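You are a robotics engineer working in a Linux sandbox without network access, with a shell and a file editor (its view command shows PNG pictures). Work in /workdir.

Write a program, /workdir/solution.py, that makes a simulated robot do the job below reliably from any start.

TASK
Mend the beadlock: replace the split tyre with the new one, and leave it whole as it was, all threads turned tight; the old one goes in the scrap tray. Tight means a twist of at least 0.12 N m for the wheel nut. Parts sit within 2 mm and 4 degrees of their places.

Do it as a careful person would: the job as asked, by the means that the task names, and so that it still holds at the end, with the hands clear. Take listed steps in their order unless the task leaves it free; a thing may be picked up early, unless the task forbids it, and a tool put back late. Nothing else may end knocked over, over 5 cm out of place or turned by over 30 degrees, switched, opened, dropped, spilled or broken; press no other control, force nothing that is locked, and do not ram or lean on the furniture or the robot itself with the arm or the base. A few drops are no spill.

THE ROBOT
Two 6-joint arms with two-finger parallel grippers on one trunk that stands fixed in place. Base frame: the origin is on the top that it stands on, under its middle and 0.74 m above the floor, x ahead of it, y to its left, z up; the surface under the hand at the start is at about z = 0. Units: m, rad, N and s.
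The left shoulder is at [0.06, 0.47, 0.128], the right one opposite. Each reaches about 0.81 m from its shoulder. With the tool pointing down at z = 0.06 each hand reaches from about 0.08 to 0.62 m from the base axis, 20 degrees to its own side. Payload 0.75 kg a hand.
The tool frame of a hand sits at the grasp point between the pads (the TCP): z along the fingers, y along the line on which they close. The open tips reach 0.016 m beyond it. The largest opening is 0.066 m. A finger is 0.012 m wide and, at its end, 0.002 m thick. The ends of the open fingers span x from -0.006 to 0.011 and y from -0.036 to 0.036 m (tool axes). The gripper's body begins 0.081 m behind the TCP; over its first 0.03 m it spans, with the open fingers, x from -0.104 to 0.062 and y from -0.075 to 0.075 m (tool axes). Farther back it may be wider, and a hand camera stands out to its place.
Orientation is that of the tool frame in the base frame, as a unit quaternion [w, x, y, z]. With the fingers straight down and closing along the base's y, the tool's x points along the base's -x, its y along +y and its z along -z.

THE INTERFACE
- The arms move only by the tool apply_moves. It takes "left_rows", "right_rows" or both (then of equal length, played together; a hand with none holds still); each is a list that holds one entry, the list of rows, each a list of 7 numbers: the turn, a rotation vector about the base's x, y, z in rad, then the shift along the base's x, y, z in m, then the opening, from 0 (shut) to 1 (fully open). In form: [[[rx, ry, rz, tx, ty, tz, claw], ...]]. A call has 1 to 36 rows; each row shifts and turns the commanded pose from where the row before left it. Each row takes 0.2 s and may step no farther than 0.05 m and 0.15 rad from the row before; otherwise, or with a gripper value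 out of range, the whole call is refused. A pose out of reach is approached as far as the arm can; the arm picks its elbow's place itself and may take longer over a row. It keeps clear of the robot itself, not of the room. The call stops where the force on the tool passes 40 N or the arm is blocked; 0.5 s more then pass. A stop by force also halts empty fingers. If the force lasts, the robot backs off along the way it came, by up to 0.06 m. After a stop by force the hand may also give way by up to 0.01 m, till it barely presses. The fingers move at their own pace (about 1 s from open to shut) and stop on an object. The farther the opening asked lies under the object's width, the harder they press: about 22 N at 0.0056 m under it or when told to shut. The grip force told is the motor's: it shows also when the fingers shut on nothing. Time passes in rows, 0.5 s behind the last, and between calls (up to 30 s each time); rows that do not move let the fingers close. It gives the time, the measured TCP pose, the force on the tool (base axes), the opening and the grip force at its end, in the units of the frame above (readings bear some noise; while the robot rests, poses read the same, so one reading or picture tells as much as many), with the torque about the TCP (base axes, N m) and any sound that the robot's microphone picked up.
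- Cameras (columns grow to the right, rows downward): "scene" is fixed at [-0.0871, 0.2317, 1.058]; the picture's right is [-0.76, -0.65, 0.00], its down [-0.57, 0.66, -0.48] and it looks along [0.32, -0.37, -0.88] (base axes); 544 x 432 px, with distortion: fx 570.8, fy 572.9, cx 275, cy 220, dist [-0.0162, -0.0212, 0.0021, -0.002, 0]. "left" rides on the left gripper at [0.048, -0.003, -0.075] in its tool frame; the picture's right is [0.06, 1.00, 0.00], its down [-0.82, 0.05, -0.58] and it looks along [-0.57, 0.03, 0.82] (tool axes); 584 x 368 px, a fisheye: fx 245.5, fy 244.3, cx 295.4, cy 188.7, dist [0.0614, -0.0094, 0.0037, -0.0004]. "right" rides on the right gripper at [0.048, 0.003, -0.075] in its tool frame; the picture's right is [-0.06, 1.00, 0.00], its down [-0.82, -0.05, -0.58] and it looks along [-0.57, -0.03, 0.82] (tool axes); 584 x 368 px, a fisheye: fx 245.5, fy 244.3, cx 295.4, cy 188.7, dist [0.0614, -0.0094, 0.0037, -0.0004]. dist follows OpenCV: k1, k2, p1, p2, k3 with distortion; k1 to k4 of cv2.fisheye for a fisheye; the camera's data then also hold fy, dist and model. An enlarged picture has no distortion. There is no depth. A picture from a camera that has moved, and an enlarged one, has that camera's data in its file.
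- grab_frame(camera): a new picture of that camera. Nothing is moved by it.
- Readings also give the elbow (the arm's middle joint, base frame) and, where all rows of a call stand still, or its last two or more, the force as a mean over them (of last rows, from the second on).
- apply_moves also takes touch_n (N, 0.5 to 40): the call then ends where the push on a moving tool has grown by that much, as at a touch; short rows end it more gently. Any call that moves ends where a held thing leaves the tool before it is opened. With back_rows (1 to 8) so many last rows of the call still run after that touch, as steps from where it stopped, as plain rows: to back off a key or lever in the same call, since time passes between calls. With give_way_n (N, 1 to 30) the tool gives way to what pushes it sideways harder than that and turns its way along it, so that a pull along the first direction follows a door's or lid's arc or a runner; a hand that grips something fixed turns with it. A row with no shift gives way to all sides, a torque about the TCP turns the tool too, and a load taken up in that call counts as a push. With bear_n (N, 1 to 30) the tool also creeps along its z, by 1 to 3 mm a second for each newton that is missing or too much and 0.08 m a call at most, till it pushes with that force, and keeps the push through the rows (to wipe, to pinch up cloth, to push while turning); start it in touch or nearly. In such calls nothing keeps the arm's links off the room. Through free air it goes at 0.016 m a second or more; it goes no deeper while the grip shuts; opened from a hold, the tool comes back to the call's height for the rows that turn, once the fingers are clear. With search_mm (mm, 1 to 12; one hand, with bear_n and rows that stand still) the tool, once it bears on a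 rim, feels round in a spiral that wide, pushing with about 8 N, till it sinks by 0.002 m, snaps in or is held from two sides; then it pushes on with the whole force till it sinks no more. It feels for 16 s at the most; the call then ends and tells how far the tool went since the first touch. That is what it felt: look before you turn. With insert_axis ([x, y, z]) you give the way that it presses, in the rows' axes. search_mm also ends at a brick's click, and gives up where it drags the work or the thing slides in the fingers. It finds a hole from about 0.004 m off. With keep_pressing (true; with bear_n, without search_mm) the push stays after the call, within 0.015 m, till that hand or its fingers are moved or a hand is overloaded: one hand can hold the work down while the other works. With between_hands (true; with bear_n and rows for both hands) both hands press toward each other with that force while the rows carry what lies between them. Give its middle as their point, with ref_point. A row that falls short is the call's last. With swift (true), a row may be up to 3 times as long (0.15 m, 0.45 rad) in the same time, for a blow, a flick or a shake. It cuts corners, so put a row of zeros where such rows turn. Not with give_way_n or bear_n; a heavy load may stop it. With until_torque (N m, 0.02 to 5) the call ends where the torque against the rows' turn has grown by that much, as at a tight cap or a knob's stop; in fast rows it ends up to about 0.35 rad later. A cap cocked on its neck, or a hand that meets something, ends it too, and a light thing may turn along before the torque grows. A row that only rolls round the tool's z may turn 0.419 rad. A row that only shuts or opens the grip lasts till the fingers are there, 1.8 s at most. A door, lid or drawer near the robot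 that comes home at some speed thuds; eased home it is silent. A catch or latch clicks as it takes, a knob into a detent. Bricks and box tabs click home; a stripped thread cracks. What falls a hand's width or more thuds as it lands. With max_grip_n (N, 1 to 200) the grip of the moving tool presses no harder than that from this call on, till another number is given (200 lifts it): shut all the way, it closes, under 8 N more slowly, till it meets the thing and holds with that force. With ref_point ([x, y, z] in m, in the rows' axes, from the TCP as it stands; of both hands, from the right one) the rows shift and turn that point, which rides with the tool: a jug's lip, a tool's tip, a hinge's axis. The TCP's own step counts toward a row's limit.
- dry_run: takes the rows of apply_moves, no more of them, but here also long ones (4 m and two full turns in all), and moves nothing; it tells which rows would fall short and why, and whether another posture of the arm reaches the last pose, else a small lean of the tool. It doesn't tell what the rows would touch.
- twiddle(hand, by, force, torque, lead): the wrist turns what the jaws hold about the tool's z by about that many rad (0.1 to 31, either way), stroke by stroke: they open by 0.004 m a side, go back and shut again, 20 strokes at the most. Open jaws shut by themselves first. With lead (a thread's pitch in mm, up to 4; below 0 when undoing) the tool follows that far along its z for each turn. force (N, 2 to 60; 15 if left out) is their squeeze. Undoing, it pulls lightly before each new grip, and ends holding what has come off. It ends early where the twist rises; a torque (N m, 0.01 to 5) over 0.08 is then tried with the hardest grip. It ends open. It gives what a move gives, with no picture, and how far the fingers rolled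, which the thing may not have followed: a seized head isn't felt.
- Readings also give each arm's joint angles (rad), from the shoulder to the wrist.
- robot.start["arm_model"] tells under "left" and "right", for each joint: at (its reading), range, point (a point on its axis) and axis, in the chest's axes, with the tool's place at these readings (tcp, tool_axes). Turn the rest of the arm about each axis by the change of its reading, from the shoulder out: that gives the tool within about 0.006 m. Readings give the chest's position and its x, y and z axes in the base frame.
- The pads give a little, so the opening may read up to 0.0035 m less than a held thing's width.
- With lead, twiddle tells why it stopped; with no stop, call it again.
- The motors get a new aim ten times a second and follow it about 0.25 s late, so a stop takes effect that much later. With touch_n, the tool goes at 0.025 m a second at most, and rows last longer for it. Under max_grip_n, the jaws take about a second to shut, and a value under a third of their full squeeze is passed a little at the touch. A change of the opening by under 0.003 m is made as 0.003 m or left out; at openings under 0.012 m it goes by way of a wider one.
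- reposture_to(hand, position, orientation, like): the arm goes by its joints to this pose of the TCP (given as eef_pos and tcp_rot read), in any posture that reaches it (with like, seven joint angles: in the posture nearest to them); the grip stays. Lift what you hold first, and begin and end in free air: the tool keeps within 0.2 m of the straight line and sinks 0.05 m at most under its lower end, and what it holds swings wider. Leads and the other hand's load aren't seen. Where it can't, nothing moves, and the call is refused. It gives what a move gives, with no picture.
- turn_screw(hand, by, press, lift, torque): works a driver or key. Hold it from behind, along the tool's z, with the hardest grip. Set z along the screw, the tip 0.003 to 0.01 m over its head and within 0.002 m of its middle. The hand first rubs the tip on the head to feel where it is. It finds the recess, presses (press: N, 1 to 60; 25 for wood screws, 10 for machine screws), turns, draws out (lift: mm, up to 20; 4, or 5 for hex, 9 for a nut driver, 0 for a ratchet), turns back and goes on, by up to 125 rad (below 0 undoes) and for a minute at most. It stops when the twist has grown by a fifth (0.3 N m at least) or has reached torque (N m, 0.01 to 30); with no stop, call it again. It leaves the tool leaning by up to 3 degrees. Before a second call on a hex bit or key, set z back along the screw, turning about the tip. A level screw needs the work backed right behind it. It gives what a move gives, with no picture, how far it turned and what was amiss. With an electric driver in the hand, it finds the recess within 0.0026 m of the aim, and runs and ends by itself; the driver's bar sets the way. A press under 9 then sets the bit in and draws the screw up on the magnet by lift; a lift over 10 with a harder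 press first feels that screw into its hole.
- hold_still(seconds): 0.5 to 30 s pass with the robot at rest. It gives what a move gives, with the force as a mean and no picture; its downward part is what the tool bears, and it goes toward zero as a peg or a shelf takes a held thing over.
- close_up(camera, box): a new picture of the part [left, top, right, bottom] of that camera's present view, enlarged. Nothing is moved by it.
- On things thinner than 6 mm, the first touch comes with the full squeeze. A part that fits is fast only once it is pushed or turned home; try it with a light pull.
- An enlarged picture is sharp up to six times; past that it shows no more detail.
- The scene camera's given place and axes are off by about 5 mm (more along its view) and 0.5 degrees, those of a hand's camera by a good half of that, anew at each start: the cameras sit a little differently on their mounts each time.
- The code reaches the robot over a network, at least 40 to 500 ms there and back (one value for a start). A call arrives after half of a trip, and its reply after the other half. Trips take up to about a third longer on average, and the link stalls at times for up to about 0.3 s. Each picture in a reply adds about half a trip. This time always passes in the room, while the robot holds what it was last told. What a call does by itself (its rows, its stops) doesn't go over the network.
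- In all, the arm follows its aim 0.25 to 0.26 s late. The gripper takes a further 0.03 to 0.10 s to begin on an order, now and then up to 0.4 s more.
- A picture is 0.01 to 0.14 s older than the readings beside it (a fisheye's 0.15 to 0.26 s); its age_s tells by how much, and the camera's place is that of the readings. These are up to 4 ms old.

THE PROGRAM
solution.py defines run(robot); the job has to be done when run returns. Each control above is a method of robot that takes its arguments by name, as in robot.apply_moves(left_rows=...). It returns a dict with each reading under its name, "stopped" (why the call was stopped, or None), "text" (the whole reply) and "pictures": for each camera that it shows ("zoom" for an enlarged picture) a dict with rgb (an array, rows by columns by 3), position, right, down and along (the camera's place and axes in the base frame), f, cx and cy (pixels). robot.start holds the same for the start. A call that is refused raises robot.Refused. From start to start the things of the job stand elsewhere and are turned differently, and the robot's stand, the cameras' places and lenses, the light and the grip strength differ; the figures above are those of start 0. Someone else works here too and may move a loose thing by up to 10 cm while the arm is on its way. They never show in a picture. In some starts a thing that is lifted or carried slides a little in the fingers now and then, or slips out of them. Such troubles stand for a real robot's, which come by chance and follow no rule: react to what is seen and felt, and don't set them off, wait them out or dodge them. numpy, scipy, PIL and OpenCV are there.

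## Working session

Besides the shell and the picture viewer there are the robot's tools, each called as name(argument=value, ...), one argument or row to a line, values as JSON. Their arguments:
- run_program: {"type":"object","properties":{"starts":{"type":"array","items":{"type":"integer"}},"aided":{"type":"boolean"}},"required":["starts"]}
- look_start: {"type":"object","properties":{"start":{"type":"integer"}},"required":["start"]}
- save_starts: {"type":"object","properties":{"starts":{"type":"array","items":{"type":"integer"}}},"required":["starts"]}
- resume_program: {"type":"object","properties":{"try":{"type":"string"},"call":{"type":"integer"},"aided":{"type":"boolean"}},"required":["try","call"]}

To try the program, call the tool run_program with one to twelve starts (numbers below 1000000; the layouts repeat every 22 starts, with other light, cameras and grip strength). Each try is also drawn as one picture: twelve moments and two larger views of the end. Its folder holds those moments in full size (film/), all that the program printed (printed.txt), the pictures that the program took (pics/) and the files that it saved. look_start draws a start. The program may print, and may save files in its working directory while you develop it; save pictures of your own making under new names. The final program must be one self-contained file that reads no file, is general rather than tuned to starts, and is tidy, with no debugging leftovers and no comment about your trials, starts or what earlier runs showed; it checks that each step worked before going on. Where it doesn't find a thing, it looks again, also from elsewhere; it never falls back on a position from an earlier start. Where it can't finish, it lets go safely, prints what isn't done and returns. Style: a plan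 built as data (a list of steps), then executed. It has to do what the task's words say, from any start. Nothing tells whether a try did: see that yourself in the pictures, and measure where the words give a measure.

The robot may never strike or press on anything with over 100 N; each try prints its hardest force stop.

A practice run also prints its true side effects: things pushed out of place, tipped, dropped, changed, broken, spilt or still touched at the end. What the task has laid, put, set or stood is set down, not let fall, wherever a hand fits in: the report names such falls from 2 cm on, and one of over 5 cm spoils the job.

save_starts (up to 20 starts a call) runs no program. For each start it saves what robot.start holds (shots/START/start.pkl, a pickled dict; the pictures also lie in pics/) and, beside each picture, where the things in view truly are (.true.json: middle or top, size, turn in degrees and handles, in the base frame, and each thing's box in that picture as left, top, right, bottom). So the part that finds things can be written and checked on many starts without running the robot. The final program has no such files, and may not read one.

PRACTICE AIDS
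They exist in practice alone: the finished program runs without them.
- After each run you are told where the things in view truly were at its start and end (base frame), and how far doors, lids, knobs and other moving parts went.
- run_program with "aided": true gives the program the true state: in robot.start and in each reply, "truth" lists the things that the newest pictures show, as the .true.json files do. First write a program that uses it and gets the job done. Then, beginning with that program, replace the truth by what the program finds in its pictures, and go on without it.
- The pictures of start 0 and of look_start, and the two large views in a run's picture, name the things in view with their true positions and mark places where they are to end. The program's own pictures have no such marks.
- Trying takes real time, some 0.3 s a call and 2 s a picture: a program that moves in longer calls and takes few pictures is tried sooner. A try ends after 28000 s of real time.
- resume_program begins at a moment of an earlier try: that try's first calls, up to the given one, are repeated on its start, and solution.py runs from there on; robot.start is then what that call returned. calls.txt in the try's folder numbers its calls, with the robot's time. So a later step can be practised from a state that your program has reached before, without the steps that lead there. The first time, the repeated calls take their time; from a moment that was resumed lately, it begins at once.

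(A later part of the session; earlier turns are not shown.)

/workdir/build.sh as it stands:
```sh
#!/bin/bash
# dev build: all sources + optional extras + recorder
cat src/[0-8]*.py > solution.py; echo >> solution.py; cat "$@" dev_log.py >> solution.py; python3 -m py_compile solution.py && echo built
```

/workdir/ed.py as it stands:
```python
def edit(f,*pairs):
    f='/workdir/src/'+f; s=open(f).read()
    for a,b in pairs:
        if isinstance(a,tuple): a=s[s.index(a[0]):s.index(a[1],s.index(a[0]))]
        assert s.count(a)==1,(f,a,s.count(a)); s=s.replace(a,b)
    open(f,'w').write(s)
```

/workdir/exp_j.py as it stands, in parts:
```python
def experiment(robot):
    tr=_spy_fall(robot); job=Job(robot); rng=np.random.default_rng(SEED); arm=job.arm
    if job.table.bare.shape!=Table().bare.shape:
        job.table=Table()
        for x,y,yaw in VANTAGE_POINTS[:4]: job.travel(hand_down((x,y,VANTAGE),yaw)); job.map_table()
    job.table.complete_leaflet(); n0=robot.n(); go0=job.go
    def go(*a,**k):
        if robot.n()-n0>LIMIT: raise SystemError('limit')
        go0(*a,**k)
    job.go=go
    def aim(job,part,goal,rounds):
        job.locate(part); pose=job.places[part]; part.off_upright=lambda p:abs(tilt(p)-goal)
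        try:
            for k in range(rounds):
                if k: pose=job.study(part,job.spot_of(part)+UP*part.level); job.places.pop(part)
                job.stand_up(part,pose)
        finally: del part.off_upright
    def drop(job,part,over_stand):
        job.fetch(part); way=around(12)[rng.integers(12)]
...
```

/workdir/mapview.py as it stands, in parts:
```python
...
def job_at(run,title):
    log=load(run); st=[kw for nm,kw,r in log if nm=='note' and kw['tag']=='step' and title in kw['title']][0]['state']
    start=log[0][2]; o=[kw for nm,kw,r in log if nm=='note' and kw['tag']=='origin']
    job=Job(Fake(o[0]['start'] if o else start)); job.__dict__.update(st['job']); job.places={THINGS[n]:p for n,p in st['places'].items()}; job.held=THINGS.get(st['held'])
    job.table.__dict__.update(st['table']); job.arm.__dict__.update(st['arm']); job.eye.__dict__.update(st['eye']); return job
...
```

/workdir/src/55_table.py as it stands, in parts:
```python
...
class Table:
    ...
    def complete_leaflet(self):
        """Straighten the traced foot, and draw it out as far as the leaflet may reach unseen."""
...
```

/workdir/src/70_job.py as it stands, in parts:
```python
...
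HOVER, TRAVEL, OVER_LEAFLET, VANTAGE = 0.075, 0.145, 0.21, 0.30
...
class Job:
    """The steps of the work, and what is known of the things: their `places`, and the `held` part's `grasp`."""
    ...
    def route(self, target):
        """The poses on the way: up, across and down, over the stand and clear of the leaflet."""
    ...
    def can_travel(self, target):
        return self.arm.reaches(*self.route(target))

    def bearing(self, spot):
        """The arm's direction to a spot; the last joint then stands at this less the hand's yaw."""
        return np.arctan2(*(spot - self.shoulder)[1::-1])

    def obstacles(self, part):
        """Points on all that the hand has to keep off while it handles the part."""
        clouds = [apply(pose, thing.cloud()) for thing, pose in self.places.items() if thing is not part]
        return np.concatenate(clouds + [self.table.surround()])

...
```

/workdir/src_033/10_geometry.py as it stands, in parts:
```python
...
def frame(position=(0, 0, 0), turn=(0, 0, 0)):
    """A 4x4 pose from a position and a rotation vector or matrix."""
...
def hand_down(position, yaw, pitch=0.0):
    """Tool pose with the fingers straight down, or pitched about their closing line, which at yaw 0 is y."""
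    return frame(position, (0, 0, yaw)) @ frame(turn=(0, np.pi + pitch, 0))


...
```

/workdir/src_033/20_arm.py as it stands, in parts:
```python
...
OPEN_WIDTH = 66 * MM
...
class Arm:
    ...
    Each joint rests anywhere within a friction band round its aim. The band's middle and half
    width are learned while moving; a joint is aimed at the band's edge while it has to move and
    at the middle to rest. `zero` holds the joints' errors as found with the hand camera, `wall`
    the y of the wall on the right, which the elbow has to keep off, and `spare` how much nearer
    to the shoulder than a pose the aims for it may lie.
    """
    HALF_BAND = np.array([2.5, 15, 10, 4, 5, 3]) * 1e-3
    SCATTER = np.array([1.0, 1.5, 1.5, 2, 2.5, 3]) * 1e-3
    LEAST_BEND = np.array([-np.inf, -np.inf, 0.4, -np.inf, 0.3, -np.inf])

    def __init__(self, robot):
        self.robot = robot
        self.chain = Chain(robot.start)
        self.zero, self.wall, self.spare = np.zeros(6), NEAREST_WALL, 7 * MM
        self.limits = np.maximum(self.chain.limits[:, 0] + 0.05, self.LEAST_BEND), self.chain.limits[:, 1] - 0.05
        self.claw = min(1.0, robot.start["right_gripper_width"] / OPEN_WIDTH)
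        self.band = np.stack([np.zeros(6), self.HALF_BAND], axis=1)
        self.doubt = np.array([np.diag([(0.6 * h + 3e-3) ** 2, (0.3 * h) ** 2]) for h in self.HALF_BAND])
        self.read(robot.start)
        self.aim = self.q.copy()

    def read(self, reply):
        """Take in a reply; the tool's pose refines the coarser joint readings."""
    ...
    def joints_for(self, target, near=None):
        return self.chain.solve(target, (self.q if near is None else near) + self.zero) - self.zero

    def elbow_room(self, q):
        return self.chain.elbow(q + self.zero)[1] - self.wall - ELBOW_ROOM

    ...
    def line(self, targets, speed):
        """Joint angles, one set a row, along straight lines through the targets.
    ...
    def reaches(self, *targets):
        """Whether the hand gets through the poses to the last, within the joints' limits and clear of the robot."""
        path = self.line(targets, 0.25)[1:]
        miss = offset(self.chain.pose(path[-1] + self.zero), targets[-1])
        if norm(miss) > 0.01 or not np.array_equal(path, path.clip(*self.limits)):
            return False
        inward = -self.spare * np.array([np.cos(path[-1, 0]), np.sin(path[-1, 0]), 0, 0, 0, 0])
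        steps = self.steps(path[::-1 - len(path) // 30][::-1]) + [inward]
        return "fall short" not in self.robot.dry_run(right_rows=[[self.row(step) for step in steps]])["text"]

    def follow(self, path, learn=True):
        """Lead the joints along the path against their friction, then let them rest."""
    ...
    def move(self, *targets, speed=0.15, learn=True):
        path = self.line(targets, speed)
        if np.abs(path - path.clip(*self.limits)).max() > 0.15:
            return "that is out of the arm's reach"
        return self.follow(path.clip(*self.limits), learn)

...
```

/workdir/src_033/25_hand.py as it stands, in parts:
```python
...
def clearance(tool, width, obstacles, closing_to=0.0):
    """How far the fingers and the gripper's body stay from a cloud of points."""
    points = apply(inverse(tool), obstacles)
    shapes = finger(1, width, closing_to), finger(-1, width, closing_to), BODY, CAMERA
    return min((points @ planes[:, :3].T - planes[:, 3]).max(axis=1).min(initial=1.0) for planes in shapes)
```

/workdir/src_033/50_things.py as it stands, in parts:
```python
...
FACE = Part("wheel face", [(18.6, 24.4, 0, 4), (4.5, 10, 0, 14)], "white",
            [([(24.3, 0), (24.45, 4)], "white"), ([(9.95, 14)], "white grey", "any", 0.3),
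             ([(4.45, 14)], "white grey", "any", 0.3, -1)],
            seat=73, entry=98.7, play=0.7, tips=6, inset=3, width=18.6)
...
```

```bash
cd /workdir; grep -E "^ S|^--|^R|!!|^find|mess" runs/038_start21/out.txt | cut -c1-170 | head -60
```

```text
 S 193 hand [276. -35.  19.] yaw 135 lean 42 camera up q [ 1.35  0.85  1.11 -0.59  1.64 -0.93] low 1.1 room 14.6 
 S 208 hand [270. -55.  34.] yaw 90 lean 45 camera down q [ 0.92  0.29  2.12  1.45  0.47 -1.94] low 16.4 room 15.4 left 87
-- messed FACE flip
 S 239 study wheel face at [270. -40.   2.] -> [279. -69.   7.] t179 low -0.1 true [271. -68.   7.] t180
 S 263 study wheel face at [278. -69.  12.] -> [279. -69.   7.] t178 low -0.2 true [271. -68.   7.] t180
 S 264 hand [274. -63.  17.] yaw 127 lean 38 camera up q [ 1.3   0.76  1.26 -0.5   1.57 -0.8 ] low 2.9 room 10.0 
 S shut 47.8 of 47.8
 S 283 hand [270. -44.  33.] yaw 90 lean 45 camera down q [ 0.94  0.31  2.08  1.44  0.46 -1.91] low 15.3 room 10.5 left 99
 S 313 study wheel face at [270. -40.   2.] -> [269. -12.   8.] t178 low 0.3 true [261. -11.   7.] t180
 S 322 study wheel face at [269. -12.  13.] -> [266. -14.   7.] t122 low -12.1 true [261. -11.   7.] t180
find wheel face: the hand has no room at the wheel face
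R wheel face flip False true [261. -11.   7.] t180 calls 136
```

```bash
cd /workdir; cat > q.py <<'E'
from mapview import *
job=job_at('037_start21','find wheel face'); job.table.complete_leaflet(); arm=job.arm
class R:
    def dry_run(s,**k): return {'text':''}
arm.robot=R()
spot=np.array([0.269,-0.012,0.013]); job.places.pop(FACE,None)
arm.q=arm.joints_for(hand_down((0.269,-0.012,0.145),0),np.array([1.1,0.4,1.4,0,1.4,1.1])); arm.aim=arm.q.copy(); print(arm.q)
cloud=job.obstacles(None)
for wrist in np.linspace(-2.6,2.6,6):
    for level in (TRAVEL,OVER_LEAFLET):
        pose=hand_down((*spot[:2],level),job.bearing(spot)-wrist)@frame((0.5*(level-spot[2]),0,0))
        r=job.route(pose); path=arm.line(r,0.25)
        print(wrist,level,'clear %.3f'%clearance(pose,OPEN_WIDTH,cloud),'route z',[round(p[2,3],3) for p in r],job.can_travel(pose),path.min(0),path.max(0))
print(arm.limits)
E
python3 q.py; tail -22 runs/038_start21/out.txt | cut -c1-200
```

```text
[1.1426 0.5297 1.0814 0.016  1.5516 1.1173]
-2.6 0.145 clear 0.082 route z [np.float64(0.145), np.float64(0.145), np.float64(0.145)] True [ 1.0819  0.5297  0.4442  0.0149  1.5516 -2.6861] [1.1426 0.8828 1.0814 0.016  1.8358 1.1173]
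-2.6 0.21 clear 0.103 route z [np.float64(0.21), np.float64(0.21), np.float64(0.21)] False [ 1.0564  0.5297  0.1603  0.0149  1.5516 -2.7116] [1.1426 0.9313 1.0814 0.016  2.0909 1.1174]
-1.56 0.145 clear 0.063 route z [np.float64(0.145), np.float64(0.145), np.float64(0.145)] True [ 1.012   0.5296  1.0554  0.0145  1.5515 -1.7159] [1.1426 0.5451 1.0816 0.016  1.5623 1.1173]
-1.56 0.21 clear 0.056 route z [np.float64(0.21), np.float64(0.21), np.float64(0.21)] True [ 0.949   0.5297  0.7357  0.0144  1.5516 -1.7791] [1.1426 0.6041 1.0814 0.016  1.8231 1.1174]
-0.52 0.145 clear 0.090 route z [np.float64(0.145), np.float64(0.145), np.float64(0.145)] True [ 1.0692  0.3188  1.0814  0.0148  1.4258 -0.6188] [1.1426 0.5297 1.4182 0.016  1.5516 1.1173]
-0.52 0.21 clear 0.087 route z [np.float64(0.21), np.float64(0.21), np.float64(0.21)] True [ 1.026   0.2071  0.8218  0.0148  1.5516 -0.6619] [1.1426 0.5544 1.3631 0.016  1.7865 1.1174]
0.52 0.145 clear 0.058 route z [np.float64(0.145), np.float64(0.145), np.float64(0.145)] True [1.1426 0.319  1.0814 0.0157 1.4257 0.5679] [1.216  0.5297 1.418  0.016  1.5516 1.1173]
0.52 0.21 clear 0.039 route z [np.float64(0.21), np.float64(0.21), np.float64(0.21)] True [1.1426 0.2073 0.8218 0.0157 1.5516 0.6113] [1.2592 0.5544 1.3629 0.016  1.7865 1.1174]
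1.56 0.145 clear 0.070 route z [np.float64(0.145), np.float64(0.145), np.float64(0.145)] True [1.1426 0.5297 1.0554 0.016  1.5516 1.1173] [1.2731 0.5451 1.0814 0.0161 1.5621 1.6652]
1.56 0.21 clear 0.043 route z [np.float64(0.21), np.float64(0.21), np.float64(0.21)] True [1.1426 0.5297 0.7357 0.016  1.5516 1.1173] [1.3362 0.604  1.0814 0.0161 1.8228 1.7285]
2.6 0.145 clear 0.089 route z [np.float64(0.145), np.float64(0.145), np.float64(0.145)] True [1.1426 0.5297 0.4442 0.0156 1.5516 1.1173] [1.2033 0.8828 1.0814 0.016  1.8357 2.6356]
2.6 0.21 clear 0.086 route z [np.float64(0.21), np.float64(0.21), np.float64(0.21)] False [1.1426 0.5297 0.4318 0.0156 1.5516 1.1173] [1.2288 0.7878 1.0814 0.016  1.9604 2.6611]
(array([-3.0043, -1.7651,  0.4   , -3.0043,  0.3   , -3.0043]), array([3.0043, 1.1717, 3.0567, 3.0043, 2.1491, 3.0043]))
   climb 239 0.74 [-0.  -0.1  2.1]
 S 239 study wheel face at [270. -40.   2.] -> [279. -69.   7.] t179 low -0.1 true [271. -68.   7.] t180
  243 wheel face n 75 0.81 at [277.9 -69.3 10.2] d[-0.6 0.1 0.1] tilt 0.2 hand [2. -1.9 64.5] w36.0 | true [271. -68. 0.] y140.0 t180
   climb 263 0.73 [ 0.  -0.1  2.2]
 S 263 study wheel face at [278. -69.  12.] -> [279. -69.   7.] t178 low -0.2 true [271. -68.   7.] t180
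 S 264 hand [274. -63.  17.] yaw 127 lean 38 camera up q [ 1.3   0.76  1.26 -0.5   1.57 -0.8 ] low 2.9 room 10.0 
   climb 271 0.71 [ 0.1 -0.   0.1]
   climb 274 0.68 [ 0.   0.1 -0. ]
   climb 276 0.63 [ 0. -0.  0.]
   climb 280 0.66 [ 0. -0.  0.]
 S shut 47.8 of 47.8
 S 283 hand [270. -44.  33.] yaw 90 lean 45 camera down q [ 0.94  0.31  2.08  1.44  0.46 -1.91] low 15.3 room 10.5 left 99
  293 wheel face n 0 0.00 at [270.7 -39.4 0.] d[0.7 0.6 0.] tilt 0.0 hand [13.3 -1. 77.9] w35.6 | true [261. -11. 0.] y104.0 t180
   climb 313 0.73 [-0.   0.1  2. ]
 S 313 study wheel face at [270. -40.   2.] -> [269. -12.   8.] t178 low 0.3 true [261. -11.   7.] t180
  317 wheel face n 74 0.80 at [269.1 -12. 10.] d[-0.1 -0.4 -0.6] tilt 0.3 hand [2.5 -2.9 68.5] w35.6 | true [261. -11. 0.] y104.0 t180
   climb 322 0.72 [-0.2 -0.4 -2.6]
 S 322 study wheel face at [269. -12.  13.] -> [266. -14.   7.] t122 low -12.1 true [261. -11.   7.] t180
find wheel face: the hand has no room at the wheel face
R wheel face flip False true [261. -11.   7.] t180 calls 136
== end call 324 t 805
cpu 44 s
```

```bash
cd /workdir; python3 - <<'E'
from ed import edit
edit('20_arm.py',
("LEAST_BEND = np.array([-np.inf, -np.inf, 0.4, -np.inf, 0.3, -np.inf])","LEAST_BEND = np.array([-np.inf, -np.inf, 0.5, -np.inf, 0.3, -np.inf])"),
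("""        self.limits = np.maximum(self.chain.limits[:, 0] + 0.05, self.LEAST_BEND), self.chain.limits[:, 1] - 0.05
""",""),
("""    def elbow_room(self, q):
""",'''    def within_limits(self, path):
        """The path, cut back to the joints' working ranges; these always hold the present angles."""
        low, high = np.maximum(self.chain.limits[:, 0] + 0.05, self.LEAST_BEND), self.chain.limits[:, 1] - 0.05
        return path.clip(np.minimum(low, self.q - 0.01), np.maximum(high, self.q + 0.01))

    def elbow_room(self, q):
'''),
("not np.array_equal(path, path.clip(*self.limits))","not np.array_equal(path, self.within_limits(path))"),
("np.abs(path - path.clip(*self.limits)).max()","np.abs(path - self.within_limits(path)).max()"),
("self.follow(path.clip(*self.limits), learn)","self.follow(self.within_limits(path), learn)"),
)
s=open('exp_j.py').read()
s=s.replace("go0=job.go\n    def go(*a,**k):","go0=Job.go\n    def go(*a,**k):").replace("    job.go=go\n","    Job.go=go\n")
open('exp_j.py','w').write(s)
E
./build.sh
```

```text
built
```

run_program(
  starts=[101,102,103,104,105,106,107,108,109,110,111,112],
  aided=true,
)

```text
start 101: the program ran to its end; ended at 824 s after 445 calls; force stops 0; side effects: none; picture: runs/039_start101/film.png
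truly, at the start (base frame, m): new tyre middle [0.333, -0.334, 0.013], turned -164.0 degrees; bead ring middle [0.347, -0.2, 0.069], turned -90.0 degrees; spoked wheel face middle [0.347, -0.2, 0.08], turned -90.0 degrees; wheel nut middle [0.347, -0.2, 0.094], turned -90.0 degrees; split tyre middle [0.347, -0.2, 0.052], turned -90.0 degrees; scrap tray top [0.339, -0.039, 0.004], turned -96.0 degrees; wiring chart middle [0.606, 0.43, 0.133], turned -90.0 degrees; white plug middle [0.339, 0.379, 0.005], turned -90.0 degrees; blue plug middle [0.339, 0.321, 0.006], turned -90.0 degrees; blue plug middle [0.339, 0.269, 0.006], turned -90.0 degrees; blue lead middle [0.242, 0.295, 0.003]; red plug middle [0.339, 0.211, 0.006], turned -90.0 degrees; wheel leaflet middle [0.576, -0.163, 0.133], turned -78.0 degrees; red plug middle [0.339, 0.159, 0.006], turned -90.0 degrees; red lead middle [0.242, 0.185, 0.003]
truly, at the end (base frame, m): new tyre middle [0.347, -0.199, 0.052], turned -165.0 degrees; bead ring middle [0.347, -0.2, 0.069], turned -92.0 degrees; spoked wheel face middle [0.347, -0.2, 0.08], turned -90.0 degrees; wheel nut middle [0.347, -0.2, 0.094], turned -136.0 degrees; split tyre middle [0.338, -0.038, 0.017], turned -90.0 degrees; scrap tray top [0.339, -0.039, 0.004], turned -96.0 degrees; wiring chart middle [0.606, 0.43, 0.133], turned -90.0 degrees; white plug middle [0.339, 0.379, 0.005], turned -90.0 degrees; blue plug middle [0.339, 0.321, 0.006], turned -90.0 degrees; blue plug middle [0.339, 0.269, 0.006], turned -90.0 degrees; blue lead middle [0.242, 0.295, 0.003]; red plug middle [0.339, 0.211, 0.006], turned -90.0 degrees; scrap tray middle [0.339, -0.039, 0.015], turned -96.0 degrees; red plug middle [0.339, 0.159, 0.006], turned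 -90.0 degrees; red lead middle [0.242, 0.185, 0.003]
The beadlock is mended.
cpu 15 s

start 102: the program ran to its end; ended at 806 s after 467 calls; force stops 0; side effects: none; picture: runs/039_start102/film.png
truly, at the start (base frame, m): new tyre middle [0.112, -0.281, 0.013], turned 146.0 degrees; bead ring middle [0.197, -0.3, 0.069], turned -90.0 degrees; spoked wheel face middle [0.197, -0.3, 0.08], turned -90.0 degrees; wheel nut middle [0.197, -0.3, 0.094], turned -90.0 degrees; split tyre middle [0.197, -0.3, 0.052], turned -90.0 degrees; scrap tray top [0.176, -0.11, 0.004], turned -115.0 degrees; wiring chart middle [0.456, 0.33, 0.133], turned -90.0 degrees; wheel leaflet middle [0.411, -0.161, 0.133], turned -83.0 degrees; white plug middle [0.189, 0.279, 0.005], turned -90.0 degrees; scrap tray middle [0.176, -0.11, 0.015], turned -115.0 degrees; blue plug middle [0.189, 0.221, 0.006], turned -90.0 degrees
truly, at the end (base frame, m): new tyre middle [0.197, -0.3, 0.052], turned 145.0 degrees; bead ring middle [0.198, -0.3, 0.069], turned -92.0 degrees; spoked wheel face middle [0.197, -0.299, 0.08], turned -90.0 degrees; wheel nut middle [0.197, -0.3, 0.094], turned -159.0 degrees; split tyre middle [0.177, -0.111, 0.017], turned -93.0 degrees; scrap tray top [0.176, -0.11, 0.004], turned -115.0 degrees; wiring chart middle [0.456, 0.33, 0.133], turned -90.0 degrees; scrap tray middle [0.176, -0.11, 0.015], turned -115.0 degrees; wheel leaflet middle [0.411, -0.161, 0.133], turned -83.0 degrees; white plug middle [0.189, 0.279, 0.005], turned -90.0 degrees; red plug middle [0.189, 0.059, 0.006], turned -90.0 degrees; red lead middle [0.092, 0.085, 0.003]; blue plug middle [0.189, 0.221, 0.006], turned -90.0 degrees; red plug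 middle [0.189, 0.111, 0.006], turned -90.0 degrees
The beadlock is mended.
cpu 15 s

start 103: the program ran to its end; ended at 869 s after 460 calls; force stops 0; side effects: none; picture: runs/039_start103/film.png
truly, at the start (base frame, m): new tyre middle [0.209, -0.178, 0.013], turned -12.0 degrees; bead ring middle [0.347, -0.2, 0.069], turned -90.0 degrees; spoked wheel face middle [0.347, -0.2, 0.08], turned -90.0 degrees; wheel nut middle [0.347, -0.2, 0.094], turned -90.0 degrees; split tyre middle [0.347, -0.2, 0.052], turned -90.0 degrees; scrap tray top [0.319, -0.037, 0.004], turned -58.0 degrees; wiring chart middle [0.606, 0.43, 0.133], turned -90.0 degrees; white plug middle [0.339, 0.379, 0.005], turned -90.0 degrees; blue plug middle [0.339, 0.321, 0.006], turned -90.0 degrees; blue plug middle [0.339, 0.269, 0.006], turned -90.0 degrees; blue lead middle [0.242, 0.295, 0.003]; red plug middle [0.339, 0.211, 0.006], turned -90.0 degrees; red plug middle [0.339, 0.159, 0.006], turned -90.0 degrees; red lead middle [0.242, 0.185, 0.003]; scrap tray middle [0.319, -0.037, 0.015], turned -58.0 degrees; wheel leaflet middle [0.622, -0.097, 0.133], turned -92.0 degrees
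truly, at the end (base frame, m): new tyre middle [0.348, -0.2, 0.052], turned -12.0 degrees; bead ring middle [0.347, -0.2, 0.069], turned -92.0 degrees; spoked wheel face middle [0.347, -0.2, 0.08], turned -89.0 degrees; wheel nut middle [0.347, -0.2, 0.094], turned 168.0 degrees; split tyre middle [0.319, -0.037, 0.017], turned -91.0 degrees; scrap tray top [0.319, -0.037, 0.004], turned -58.0 degrees; wiring chart middle [0.606, 0.43, 0.133], turned -90.0 degrees; white plug middle [0.339, 0.379, 0.005], turned -90.0 degrees; blue plug middle [0.339, 0.321, 0.006], turned -90.0 degrees; blue plug middle [0.339, 0.269, 0.006], turned -90.0 degrees; blue lead middle [0.242, 0.295, 0.003]; scrap tray middle [0.319, -0.037, 0.015], turned -58.0 degrees; red plug middle [0.339, 0.211, 0.006], turned -90.0 degrees; red plug middle [0.339, 0.159, 0.006], turned -90.0 degrees; red lead middle [0.242, 0.185, 0.003]
The beadlock is mended.
cpu 16 s

start 104: the program ran to its end; ended at 1342 s after 742 calls; force stops 0; side effects: none; picture: runs/039_start104/film.png
truly, at the start (base frame, m): new tyre middle [0.352, -0.323, 0.013], turned 139.0 degrees; bead ring middle [0.347, -0.2, 0.069], turned -90.0 degrees; spoked wheel face middle [0.347, -0.2, 0.08], turned -90.0 degrees; wheel nut middle [0.347, -0.2, 0.094], turned -90.0 degrees; split tyre middle [0.347, -0.2, 0.052], turned -90.0 degrees; scrap tray top [0.237, -0.107, 0.004], turned -91.0 degrees; white plug middle [0.339, 0.379, 0.005], turned -90.0 degrees; blue plug middle [0.339, 0.321, 0.006], turned -90.0 degrees; blue lead middle [0.242, 0.295, 0.003]; blue plug middle [0.339, 0.269, 0.006], turned -90.0 degrees; wiring chart middle [0.606, 0.43, 0.133], turned -90.0 degrees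; red plug middle [0.339, 0.211, 0.006], turned -90.0 degrees; scrap tray middle [0.237, -0.107, 0.015], turned -91.0 degrees; red lead middle [0.242, 0.185, 0.003]; wheel leaflet middle [0.575, -0.146, 0.133], turned -81.0 degrees; red plug middle [0.339, 0.159, 0.006], turned -90.0 degrees
truly, at the end (base frame, m): new tyre middle [0.347, -0.199, 0.052], turned 137.0 degrees; bead ring middle [0.347, -0.2, 0.069], turned -26.0 degrees; spoked wheel face middle [0.348, -0.2, 0.08], turned -89.0 degrees; wheel nut middle [0.347, -0.2, 0.094], turned -134.0 degrees; split tyre middle [0.237, -0.106, 0.017], turned -90.0 degrees; scrap tray top [0.237, -0.107, 0.004], turned -91.0 degrees; scrap tray middle [0.237, -0.107, 0.015], turned -91.0 degrees; white plug middle [0.339, 0.379, 0.005], turned -90.0 degrees; blue plug middle [0.339, 0.321, 0.006], turned -90.0 degrees; blue lead middle [0.242, 0.295, 0.003]; blue plug middle [0.339, 0.269, 0.006], turned -90.0 degrees; wiring chart middle [0.606, 0.43, 0.133], turned -90.0 degrees; red plug middle [0.339, 0.211, 0.006], turned -90.0 degrees; red lead middle [0.242, 0.185, 0.003]; red plug middle [0.339, 0.159, 0.006], turned -90.0 degrees
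put the split tyre in the scrap tray: the split tyre isn't to be seen
put on the bead ring: the hand has no room at the stand
put on the nut: the wheel nut isn't between the fingers
The beadlock is mended.
cpu 66 s

start 105: the program ran to its end; ended at 913 s after 449 calls; force stops 0; side effects: none; picture: runs/039_start105/film.png
truly, at the start (base frame, m): new tyre middle [0.203, -0.33, 0.013], turned -8.0 degrees; bead ring middle [0.347, -0.3, 0.069], turned -90.0 degrees; spoked wheel face middle [0.347, -0.3, 0.08], turned -90.0 degrees; wheel nut middle [0.347, -0.3, 0.094], turned -90.0 degrees; split tyre middle [0.347, -0.3, 0.052], turned -90.0 degrees; scrap tray top [0.257, -0.125, 0.004], turned -125.0 degrees; white plug middle [0.339, 0.279, 0.005], turned -90.0 degrees; blue plug middle [0.339, 0.221, 0.006], turned -90.0 degrees; wiring chart middle [0.606, 0.33, 0.133], turned -90.0 degrees; blue lead middle [0.242, 0.195, 0.003]; blue plug middle [0.339, 0.169, 0.006], turned -90.0 degrees
truly, at the end (base frame, m): new tyre middle [0.347, -0.299, 0.052], turned -9.0 degrees; bead ring middle [0.347, -0.3, 0.069], turned -88.0 degrees; spoked wheel face middle [0.347, -0.3, 0.08], turned -91.0 degrees; wheel nut middle [0.347, -0.3, 0.094], turned 166.0 degrees; split tyre middle [0.257, -0.124, 0.017], turned -90.0 degrees; scrap tray top [0.257, -0.125, 0.004], turned -125.0 degrees; scrap tray middle [0.257, -0.125, 0.015], turned -125.0 degrees; white plug middle [0.339, 0.279, 0.005], turned -90.0 degrees; blue plug middle [0.339, 0.221, 0.006], turned -90.0 degrees; wiring chart middle [0.606, 0.33, 0.133], turned -90.0 degrees; red lead middle [0.242, 0.085, 0.003]; blue lead middle [0.242, 0.195, 0.003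]; red plug middle [0.339, 0.059, 0.006], turned -90.0 degrees; blue plug middle [0.339, 0.169, 0.006], turned -90.0 degrees
The beadlock is mended.
cpu 16 s

start 106: the program ran to its end; ended at 943 s after 456 calls; force stops 0; side effects: none; picture: runs/039_start106/film.png
truly, at the start (base frame, m): new tyre middle [0.081, -0.323, 0.013], turned -30.0 degrees; bead ring middle [0.197, -0.25, 0.069], turned -90.0 degrees; spoked wheel face middle [0.197, -0.25, 0.08], turned -90.0 degrees; wheel nut middle [0.197, -0.25, 0.094], turned -90.0 degrees; split tyre middle [0.197, -0.25, 0.052], turned -90.0 degrees; scrap tray top [0.154, -0.073, 0.004], turned -90.0 degrees; wheel leaflet middle [0.417, -0.313, 0.133], turned -102.0 degrees; wiring chart middle [0.456, 0.38, 0.133], turned -90.0 degrees; white plug middle [0.189, 0.329, 0.005], turned -90.0 degrees; blue plug middle [0.189, 0.271, 0.006], turned -90.0 degrees; scrap tray middle [0.154, -0.073, 0.015], turned -90.0 degrees; blue plug middle [0.189, 0.219, 0.006], turned -90.0 degrees; blue lead middle [0.092, 0.245, 0.003]
truly, at the end (base frame, m): new tyre middle [0.197, -0.25, 0.052], turned -107.0 degrees; bead ring middle [0.197, -0.25, 0.069], turned -62.0 degrees; spoked wheel face middle [0.198, -0.25, 0.08], turned -91.0 degrees; wheel nut middle [0.197, -0.25, 0.094], turned -155.0 degrees; split tyre middle [0.152, -0.072, 0.017], turned -90.0 degrees; scrap tray top [0.154, -0.073, 0.004], turned -90.0 degrees; wiring chart middle [0.456, 0.38, 0.133], turned -90.0 degrees; scrap tray middle [0.154, -0.073, 0.015], turned -90.0 degrees; wheel leaflet middle [0.417, -0.313, 0.133], turned -102.0 degrees; white plug middle [0.189, 0.329, 0.005], turned -90.0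 degrees; blue plug middle [0.189, 0.271, 0.006], turned -90.0 degrees; blue plug middle [0.189, 0.219, 0.006], turned -90.0 degrees; red plug middle [0.189, 0.11, 0.006], turned -90.0 degrees; blue lead middle [0.092, 0.245, 0.003]
put on the bead ring: the hand has no room at the stand
The beadlock is mended.
cpu 15 s

start 107: the program ran to its end; ended at 833 s after 447 calls; force stops 0; side effects: none; picture: runs/039_start107/film.png
truly, at the start (base frame, m): new tyre middle [0.401, -0.348, 0.013], turned 49.0 degrees; bead ring middle [0.347, -0.25, 0.069], turned -90.0 degrees; spoked wheel face middle [0.347, -0.25, 0.08], turned -90.0 degrees; wheel nut middle [0.347, -0.25, 0.094], turned -90.0 degrees; split tyre middle [0.347, -0.25, 0.052], turned -90.0 degrees; scrap tray top [0.268, -0.07, 0.004], turned -122.0 degrees; wiring chart middle [0.606, 0.38, 0.133], turned -90.0 degrees; white plug middle [0.339, 0.329, 0.005], turned -90.0 degrees; blue plug middle [0.339, 0.271, 0.006], turned -90.0 degrees; blue plug middle [0.339, 0.219, 0.006], turned -90.0 degrees; blue lead middle [0.242, 0.245, 0.003]; wheel leaflet middle [0.611, -0.172, 0.133], turned -89.0 degrees; red plug middle [0.339, 0.161, 0.006], turned -90.0 degrees
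truly, at the end (base frame, m): new tyre middle [0.347, -0.25, 0.052], turned 79.0 degrees; bead ring middle [0.347, -0.25, 0.069], turned -92.0 degrees; spoked wheel face middle [0.347, -0.25, 0.08], turned -91.0 degrees; wheel nut middle [0.347, -0.25, 0.094], turned -132.0 degrees; split tyre middle [0.269, -0.071, 0.017], turned -89.0 degrees; scrap tray top [0.268, -0.07, 0.004], turned -122.0 degrees; wiring chart middle [0.606, 0.38, 0.133], turned -90.0 degrees; white plug middle [0.339, 0.329, 0.005], turned -90.0 degrees; scrap tray middle [0.268, -0.07, 0.015], turned -122.0 degrees; blue plug middle [0.339, 0.271, 0.006], turned -90.0 degrees; blue plug middle [0.339, 0.219, 0.006], turned -90.0 degrees; blue lead middle [0.242, 0.245, 0.003]; red plug middle [0.339, 0.161, 0.006], turned -90.0 degrees
The beadlock is mended.
cpu 15 s

start 108: the program ran to its end; ended at 837 s after 480 calls; force stops 0; side effects: none; picture: runs/039_start108/film.png
truly, at the start (base frame, m): new tyre middle [0.151, -0.351, 0.013], turned -137.0 degrees; bead ring middle [0.197, -0.25, 0.069], turned -90.0 degrees; spoked wheel face middle [0.197, -0.25, 0.08], turned -90.0 degrees; wheel nut middle [0.197, -0.25, 0.094], turned -90.0 degrees; split tyre middle [0.197, -0.25, 0.052], turned -90.0 degrees; scrap tray top [0.133, -0.11, 0.004], turned -65.0 degrees; wiring chart middle [0.456, 0.38, 0.133], turned -90.0 degrees; wheel leaflet middle [0.442, -0.254, 0.133], turned -101.0 degrees; white plug middle [0.189, 0.329, 0.005], turned -90.0 degrees; blue plug middle [0.189, 0.271, 0.006], turned -90.0 degrees; scrap tray middle [0.133, -0.11, 0.015], turned -65.0 degrees; blue plug middle [0.189, 0.219, 0.006], turned -90.0 degrees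; blue lead middle [0.092, 0.245, 0.003]
truly, at the end (base frame, m): new tyre middle [0.198, -0.25, 0.052], turned 178.0 degrees; bead ring middle [0.198, -0.25, 0.069], turned -91.0 degrees; spoked wheel face middle [0.197, -0.25, 0.08], turned -89.0 degrees; wheel nut middle [0.197, -0.25, 0.094], turned 163.0 degrees; split tyre middle [0.133, -0.11, 0.017], turned -89.0 degrees; scrap tray top [0.133, -0.11, 0.004], turned -65.0 degrees; wiring chart middle [0.456, 0.38, 0.133], turned -90.0 degrees; scrap tray middle [0.133, -0.11, 0.015], turned -65.0 degrees; white plug middle [0.189, 0.329, 0.005], turned -90.0 degrees; wheel leaflet middle [0.442, -0.254, 0.133], turned -101.0 degrees; blue plug middle [0.189, 0.271, 0.006], turned -90.0 degrees; blue plug middle [0.189, 0.219, 0.006], turned -90.0 degrees; red plug middle [0.189, 0.109, 0.006], turned -90.0 degrees; blue lead middle [0.092, 0.245, 0.003]; red lead middle [0.092, 0.135, 0.003]
The beadlock is mended.
cpu 15 s

start 109: the program ran to its end; ended at 936 s after 455 calls; force stops 0; side effects: none; picture: runs/039_start109/film.png
truly, at the start (base frame, m): new tyre middle [0.248, -0.364, 0.013], turned 105.0 degrees; bead ring middle [0.247, -0.25, 0.069], turned -90.0 degrees; spoked wheel face middle [0.247, -0.25, 0.08], turned -90.0 degrees; wheel nut middle [0.247, -0.25, 0.094], turned -90.0 degrees; split tyre middle [0.247, -0.25, 0.052], turned -90.0 degrees; scrap tray top [0.133, -0.101, 0.004], turned -72.0 degrees; wheel leaflet middle [0.495, -0.307, 0.133], turned -88.0 degrees; wiring chart middle [0.506, 0.38, 0.133], turned -90.0 degrees; white plug middle [0.239, 0.329, 0.005], turned -90.0 degrees; blue plug middle [0.239, 0.271, 0.006], turned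 -90.0 degrees; blue plug middle [0.239, 0.219, 0.006], turned -90.0 degrees; blue lead middle [0.142, 0.245, 0.003]; red plug middle [0.239, 0.161, 0.006], turned -90.0 degrees
truly, at the end (base frame, m): new tyre middle [0.247, -0.249, 0.052], turned 104.0 degrees; bead ring middle [0.248, -0.25, 0.069], turned -91.0 degrees; spoked wheel face middle [0.248, -0.25, 0.08], turned -90.0 degrees; wheel nut middle [0.247, -0.25, 0.094], turned -136.0 degrees; split tyre middle [0.133, -0.1, 0.017], turned -104.0 degrees; scrap tray top [0.133, -0.101, 0.004], turned -72.0 degrees; scrap tray middle [0.133, -0.101, 0.015], turned -72.0 degrees; wiring chart middle [0.506, 0.38, 0.133], turned -90.0 degrees; white plug middle [0.239, 0.329, 0.005], turned -90.0 degrees; blue plug middle [0.239, 0.271, 0.006], turned -90.0 degrees; blue plug middle [0.239, 0.219, 0.006], turned -90.0 degrees; blue lead middle [0.142, 0.245, 0.003]; wheel leaflet middle [0.495, -0.307, 0.133], turned -88.0 degrees; red plug middle [0.239, 0.109, 0.006], turned -90.0 degrees; red lead middle [0.142, 0.135, 0.003]; red plug middle [0.239, 0.161, 0.006], turned -90.0 degrees
The beadlock is mended.
cpu 15 s

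start 110: the program ran to its end; ended at 896 s after 470 calls; force stops 0; side effects: none; picture: runs/039_start110/film.png
truly, at the start (base frame, m): new tyre middle [0.179, -0.24, 0.013], turned -150.0 degrees; bead ring middle [0.347, -0.15, 0.069], turned -90.0 degrees; spoked wheel face middle [0.347, -0.15, 0.08], turned -90.0 degrees; wheel nut middle [0.347, -0.15, 0.094], turned -90.0 degrees; split tyre middle [0.347, -0.15, 0.052], turned -90.0 degrees; scrap tray top [0.226, -0.016, 0.004], turned -92.0 degrees; white plug middle [0.339, 0.429, 0.005], turned -90.0 degrees; blue plug middle [0.339, 0.371, 0.006], turned -90.0 degrees; blue lead middle [0.242, 0.345, 0.003]; blue plug middle [0.339, 0.319, 0.006], turned -90.0 degrees; wiring chart middle [0.606, 0.48, 0.133], turned -90.0 degrees; red plug middle [0.339, 0.261, 0.006], turned -90.0 degrees; red lead middle [0.242, 0.235, 0.003]; red plug middle [0.339, 0.209, 0.006], turned -90.0 degrees
truly, at the end (base frame, m): new tyre middle [0.348, -0.149, 0.052], turned -150.0 degrees; bead ring middle [0.347, -0.15, 0.069], turned -90.0 degrees; spoked wheel face middle [0.347, -0.15, 0.08], turned -91.0 degrees; wheel nut middle [0.347, -0.15, 0.094], turned 158.0 degrees; split tyre middle [0.228, -0.015, 0.017], turned -90.0 degrees; scrap tray top [0.226, -0.016, 0.004], turned -92.0 degrees; white plug middle [0.339, 0.429, 0.005], turned -90.0 degrees; blue plug middle [0.339, 0.371, 0.006], turned -90.0 degrees; blue lead middle [0.242, 0.345, 0.003]; scrap tray middle [0.226, -0.016, 0.015], turned -92.0 degrees; blue plug middle [0.339, 0.319, 0.006], turned -90.0 degrees; wiring chart middle [0.606, 0.48, 0.133], turned -90.0 degrees; red plug middle [0.339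, 0.261, 0.006], turned -90.0 degrees; red lead middle [0.242, 0.235, 0.003]; red plug middle [0.339, 0.209, 0.006], turned -90.0 degrees
The beadlock is mended.
cpu 16 s

start 111: the program ran to its end; ended at 803 s after 463 calls; force stops 0; side effects: none; picture: runs/039_start111/film.png
truly, at the start (base frame, m): new tyre middle [0.403, -0.096, 0.013], turned 144.0 degrees; bead ring middle [0.297, -0.2, 0.069], turned -90.0 degrees; spoked wheel face middle [0.297, -0.2, 0.08], turned -90.0 degrees; wheel nut middle [0.297, -0.2, 0.094], turned -90.0 degrees; split tyre middle [0.297, -0.2, 0.052], turned -90.0 degrees; scrap tray top [0.219, -0.021, 0.004], turned -119.0 degrees; wiring chart middle [0.556, 0.43, 0.133], turned -90.0 degrees; white plug middle [0.289, 0.379, 0.005], turned -90.0 degrees; blue plug middle [0.289, 0.321, 0.006], turned -90.0 degrees; blue plug middle [0.289, 0.269, 0.006], turned -90.0 degrees; blue lead middle [0.192, 0.295, 0.003]; wheel leaflet middle [0.582, -0.205, 0.133], turned -90.0 degrees; red plug middle [0.289, 0.211, 0.006], turned -90.0 degrees; red plug middle [0.289, 0.159, 0.006], turned -90.0 degrees; red lead middle [0.192, 0.185, 0.003]
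truly, at the end (base frame, m): new tyre middle [0.298, -0.2, 0.052], turned 144.0 degrees; bead ring middle [0.297, -0.2, 0.069], turned -93.0 degrees; spoked wheel face middle [0.297, -0.2, 0.08], turned -91.0 degrees; wheel nut middle [0.297, -0.2, 0.094], turned -152.0 degrees; split tyre middle [0.219, -0.022, 0.017], turned -120.0 degrees; scrap tray top [0.219, -0.021, 0.004], turned -119.0 degrees; wiring chart middle [0.556, 0.43, 0.133], turned -90.0 degrees; white plug middle [0.289, 0.379, 0.005], turned -90.0 degrees; blue plug middle [0.289, 0.321, 0.006], turned -90.0 degrees; scrap tray middle [0.219, -0.021, 0.015], turned -119.0 degrees; blue plug middle [0.289, 0.269, 0.006], turned -90.0 degrees; blue lead middle [0.192, 0.295, 0.003]; red plug middle [0.289, 0.211, 0.006], turned -90.0 degrees; red plug middle [0.289, 0.159, 0.006], turned -90.0 degrees; red lead middle [0.192, 0.185, 0.003]
The beadlock is mended.
cpu 15 s

start 112: the program ran to its end; ended at 809 s after 485 calls; force stops 0; side effects: none; picture: runs/039_start112/film.png
truly, at the start (base frame, m): new tyre middle [0.293, -0.037, 0.013], turned -173.0 degrees; bead ring middle [0.347, -0.15, 0.069], turned -90.0 degrees; spoked wheel face middle [0.347, -0.15, 0.08], turned -90.0 degrees; wheel nut middle [0.347, -0.15, 0.094], turned -90.0 degrees; split tyre middle [0.347, -0.15, 0.052], turned -90.0 degrees; scrap tray top [0.345, -0.325, 0.004], turned -121.0 degrees; white plug middle [0.339, 0.429, 0.005], turned -90.0 degrees; scrap tray middle [0.345, -0.325, 0.015], turned -121.0 degrees; blue plug middle [0.339, 0.371, 0.006], turned -90.0 degrees; blue lead middle [0.242, 0.345, 0.003]; blue plug middle [0.339, 0.319, 0.006], turned -90.0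 degrees; red plug middle [0.339, 0.261, 0.006], turned -90.0 degrees; wiring chart middle [0.606, 0.48, 0.133], turned -90.0 degrees; wheel leaflet middle [0.59, -0.204, 0.133], turned -101.0 degrees; red lead middle [0.242, 0.235, 0.003]; red plug middle [0.339, 0.209, 0.006], turned -90.0 degrees
truly, at the end (base frame, m): new tyre middle [0.348, -0.15, 0.052], turned -173.0 degrees; bead ring middle [0.347, -0.15, 0.069], turned -90.0 degrees; spoked wheel face middle [0.348, -0.15, 0.08], turned -90.0 degrees; wheel nut middle [0.347, -0.15, 0.094], turned 134.0 degrees; split tyre middle [0.345, -0.325, 0.017], turned -89.0 degrees; scrap tray top [0.345, -0.325, 0.004], turned -121.0 degrees; white plug middle [0.339, 0.429, 0.005], turned -90.0 degrees; blue plug middle [0.339, 0.371, 0.006], turned -90.0 degrees; blue lead middle [0.242, 0.345, 0.003]; blue plug middle [0.339, 0.319, 0.006], turned -90.0 degrees; red plug middle [0.339, 0.261, 0.006], turned -90.0 degrees; scrap tray middle [0.345, -0.325, 0.015], turned -121.0 degrees; wiring chart middle [0.606, 0.48, 0.133], turned -90.0 degrees; red lead middle [0.242, 0.235, 0.003]; red plug middle [0.339, 0.209, 0.006], turned -90.0 degrees
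The beadlock is mended.
cpu 16 s
```

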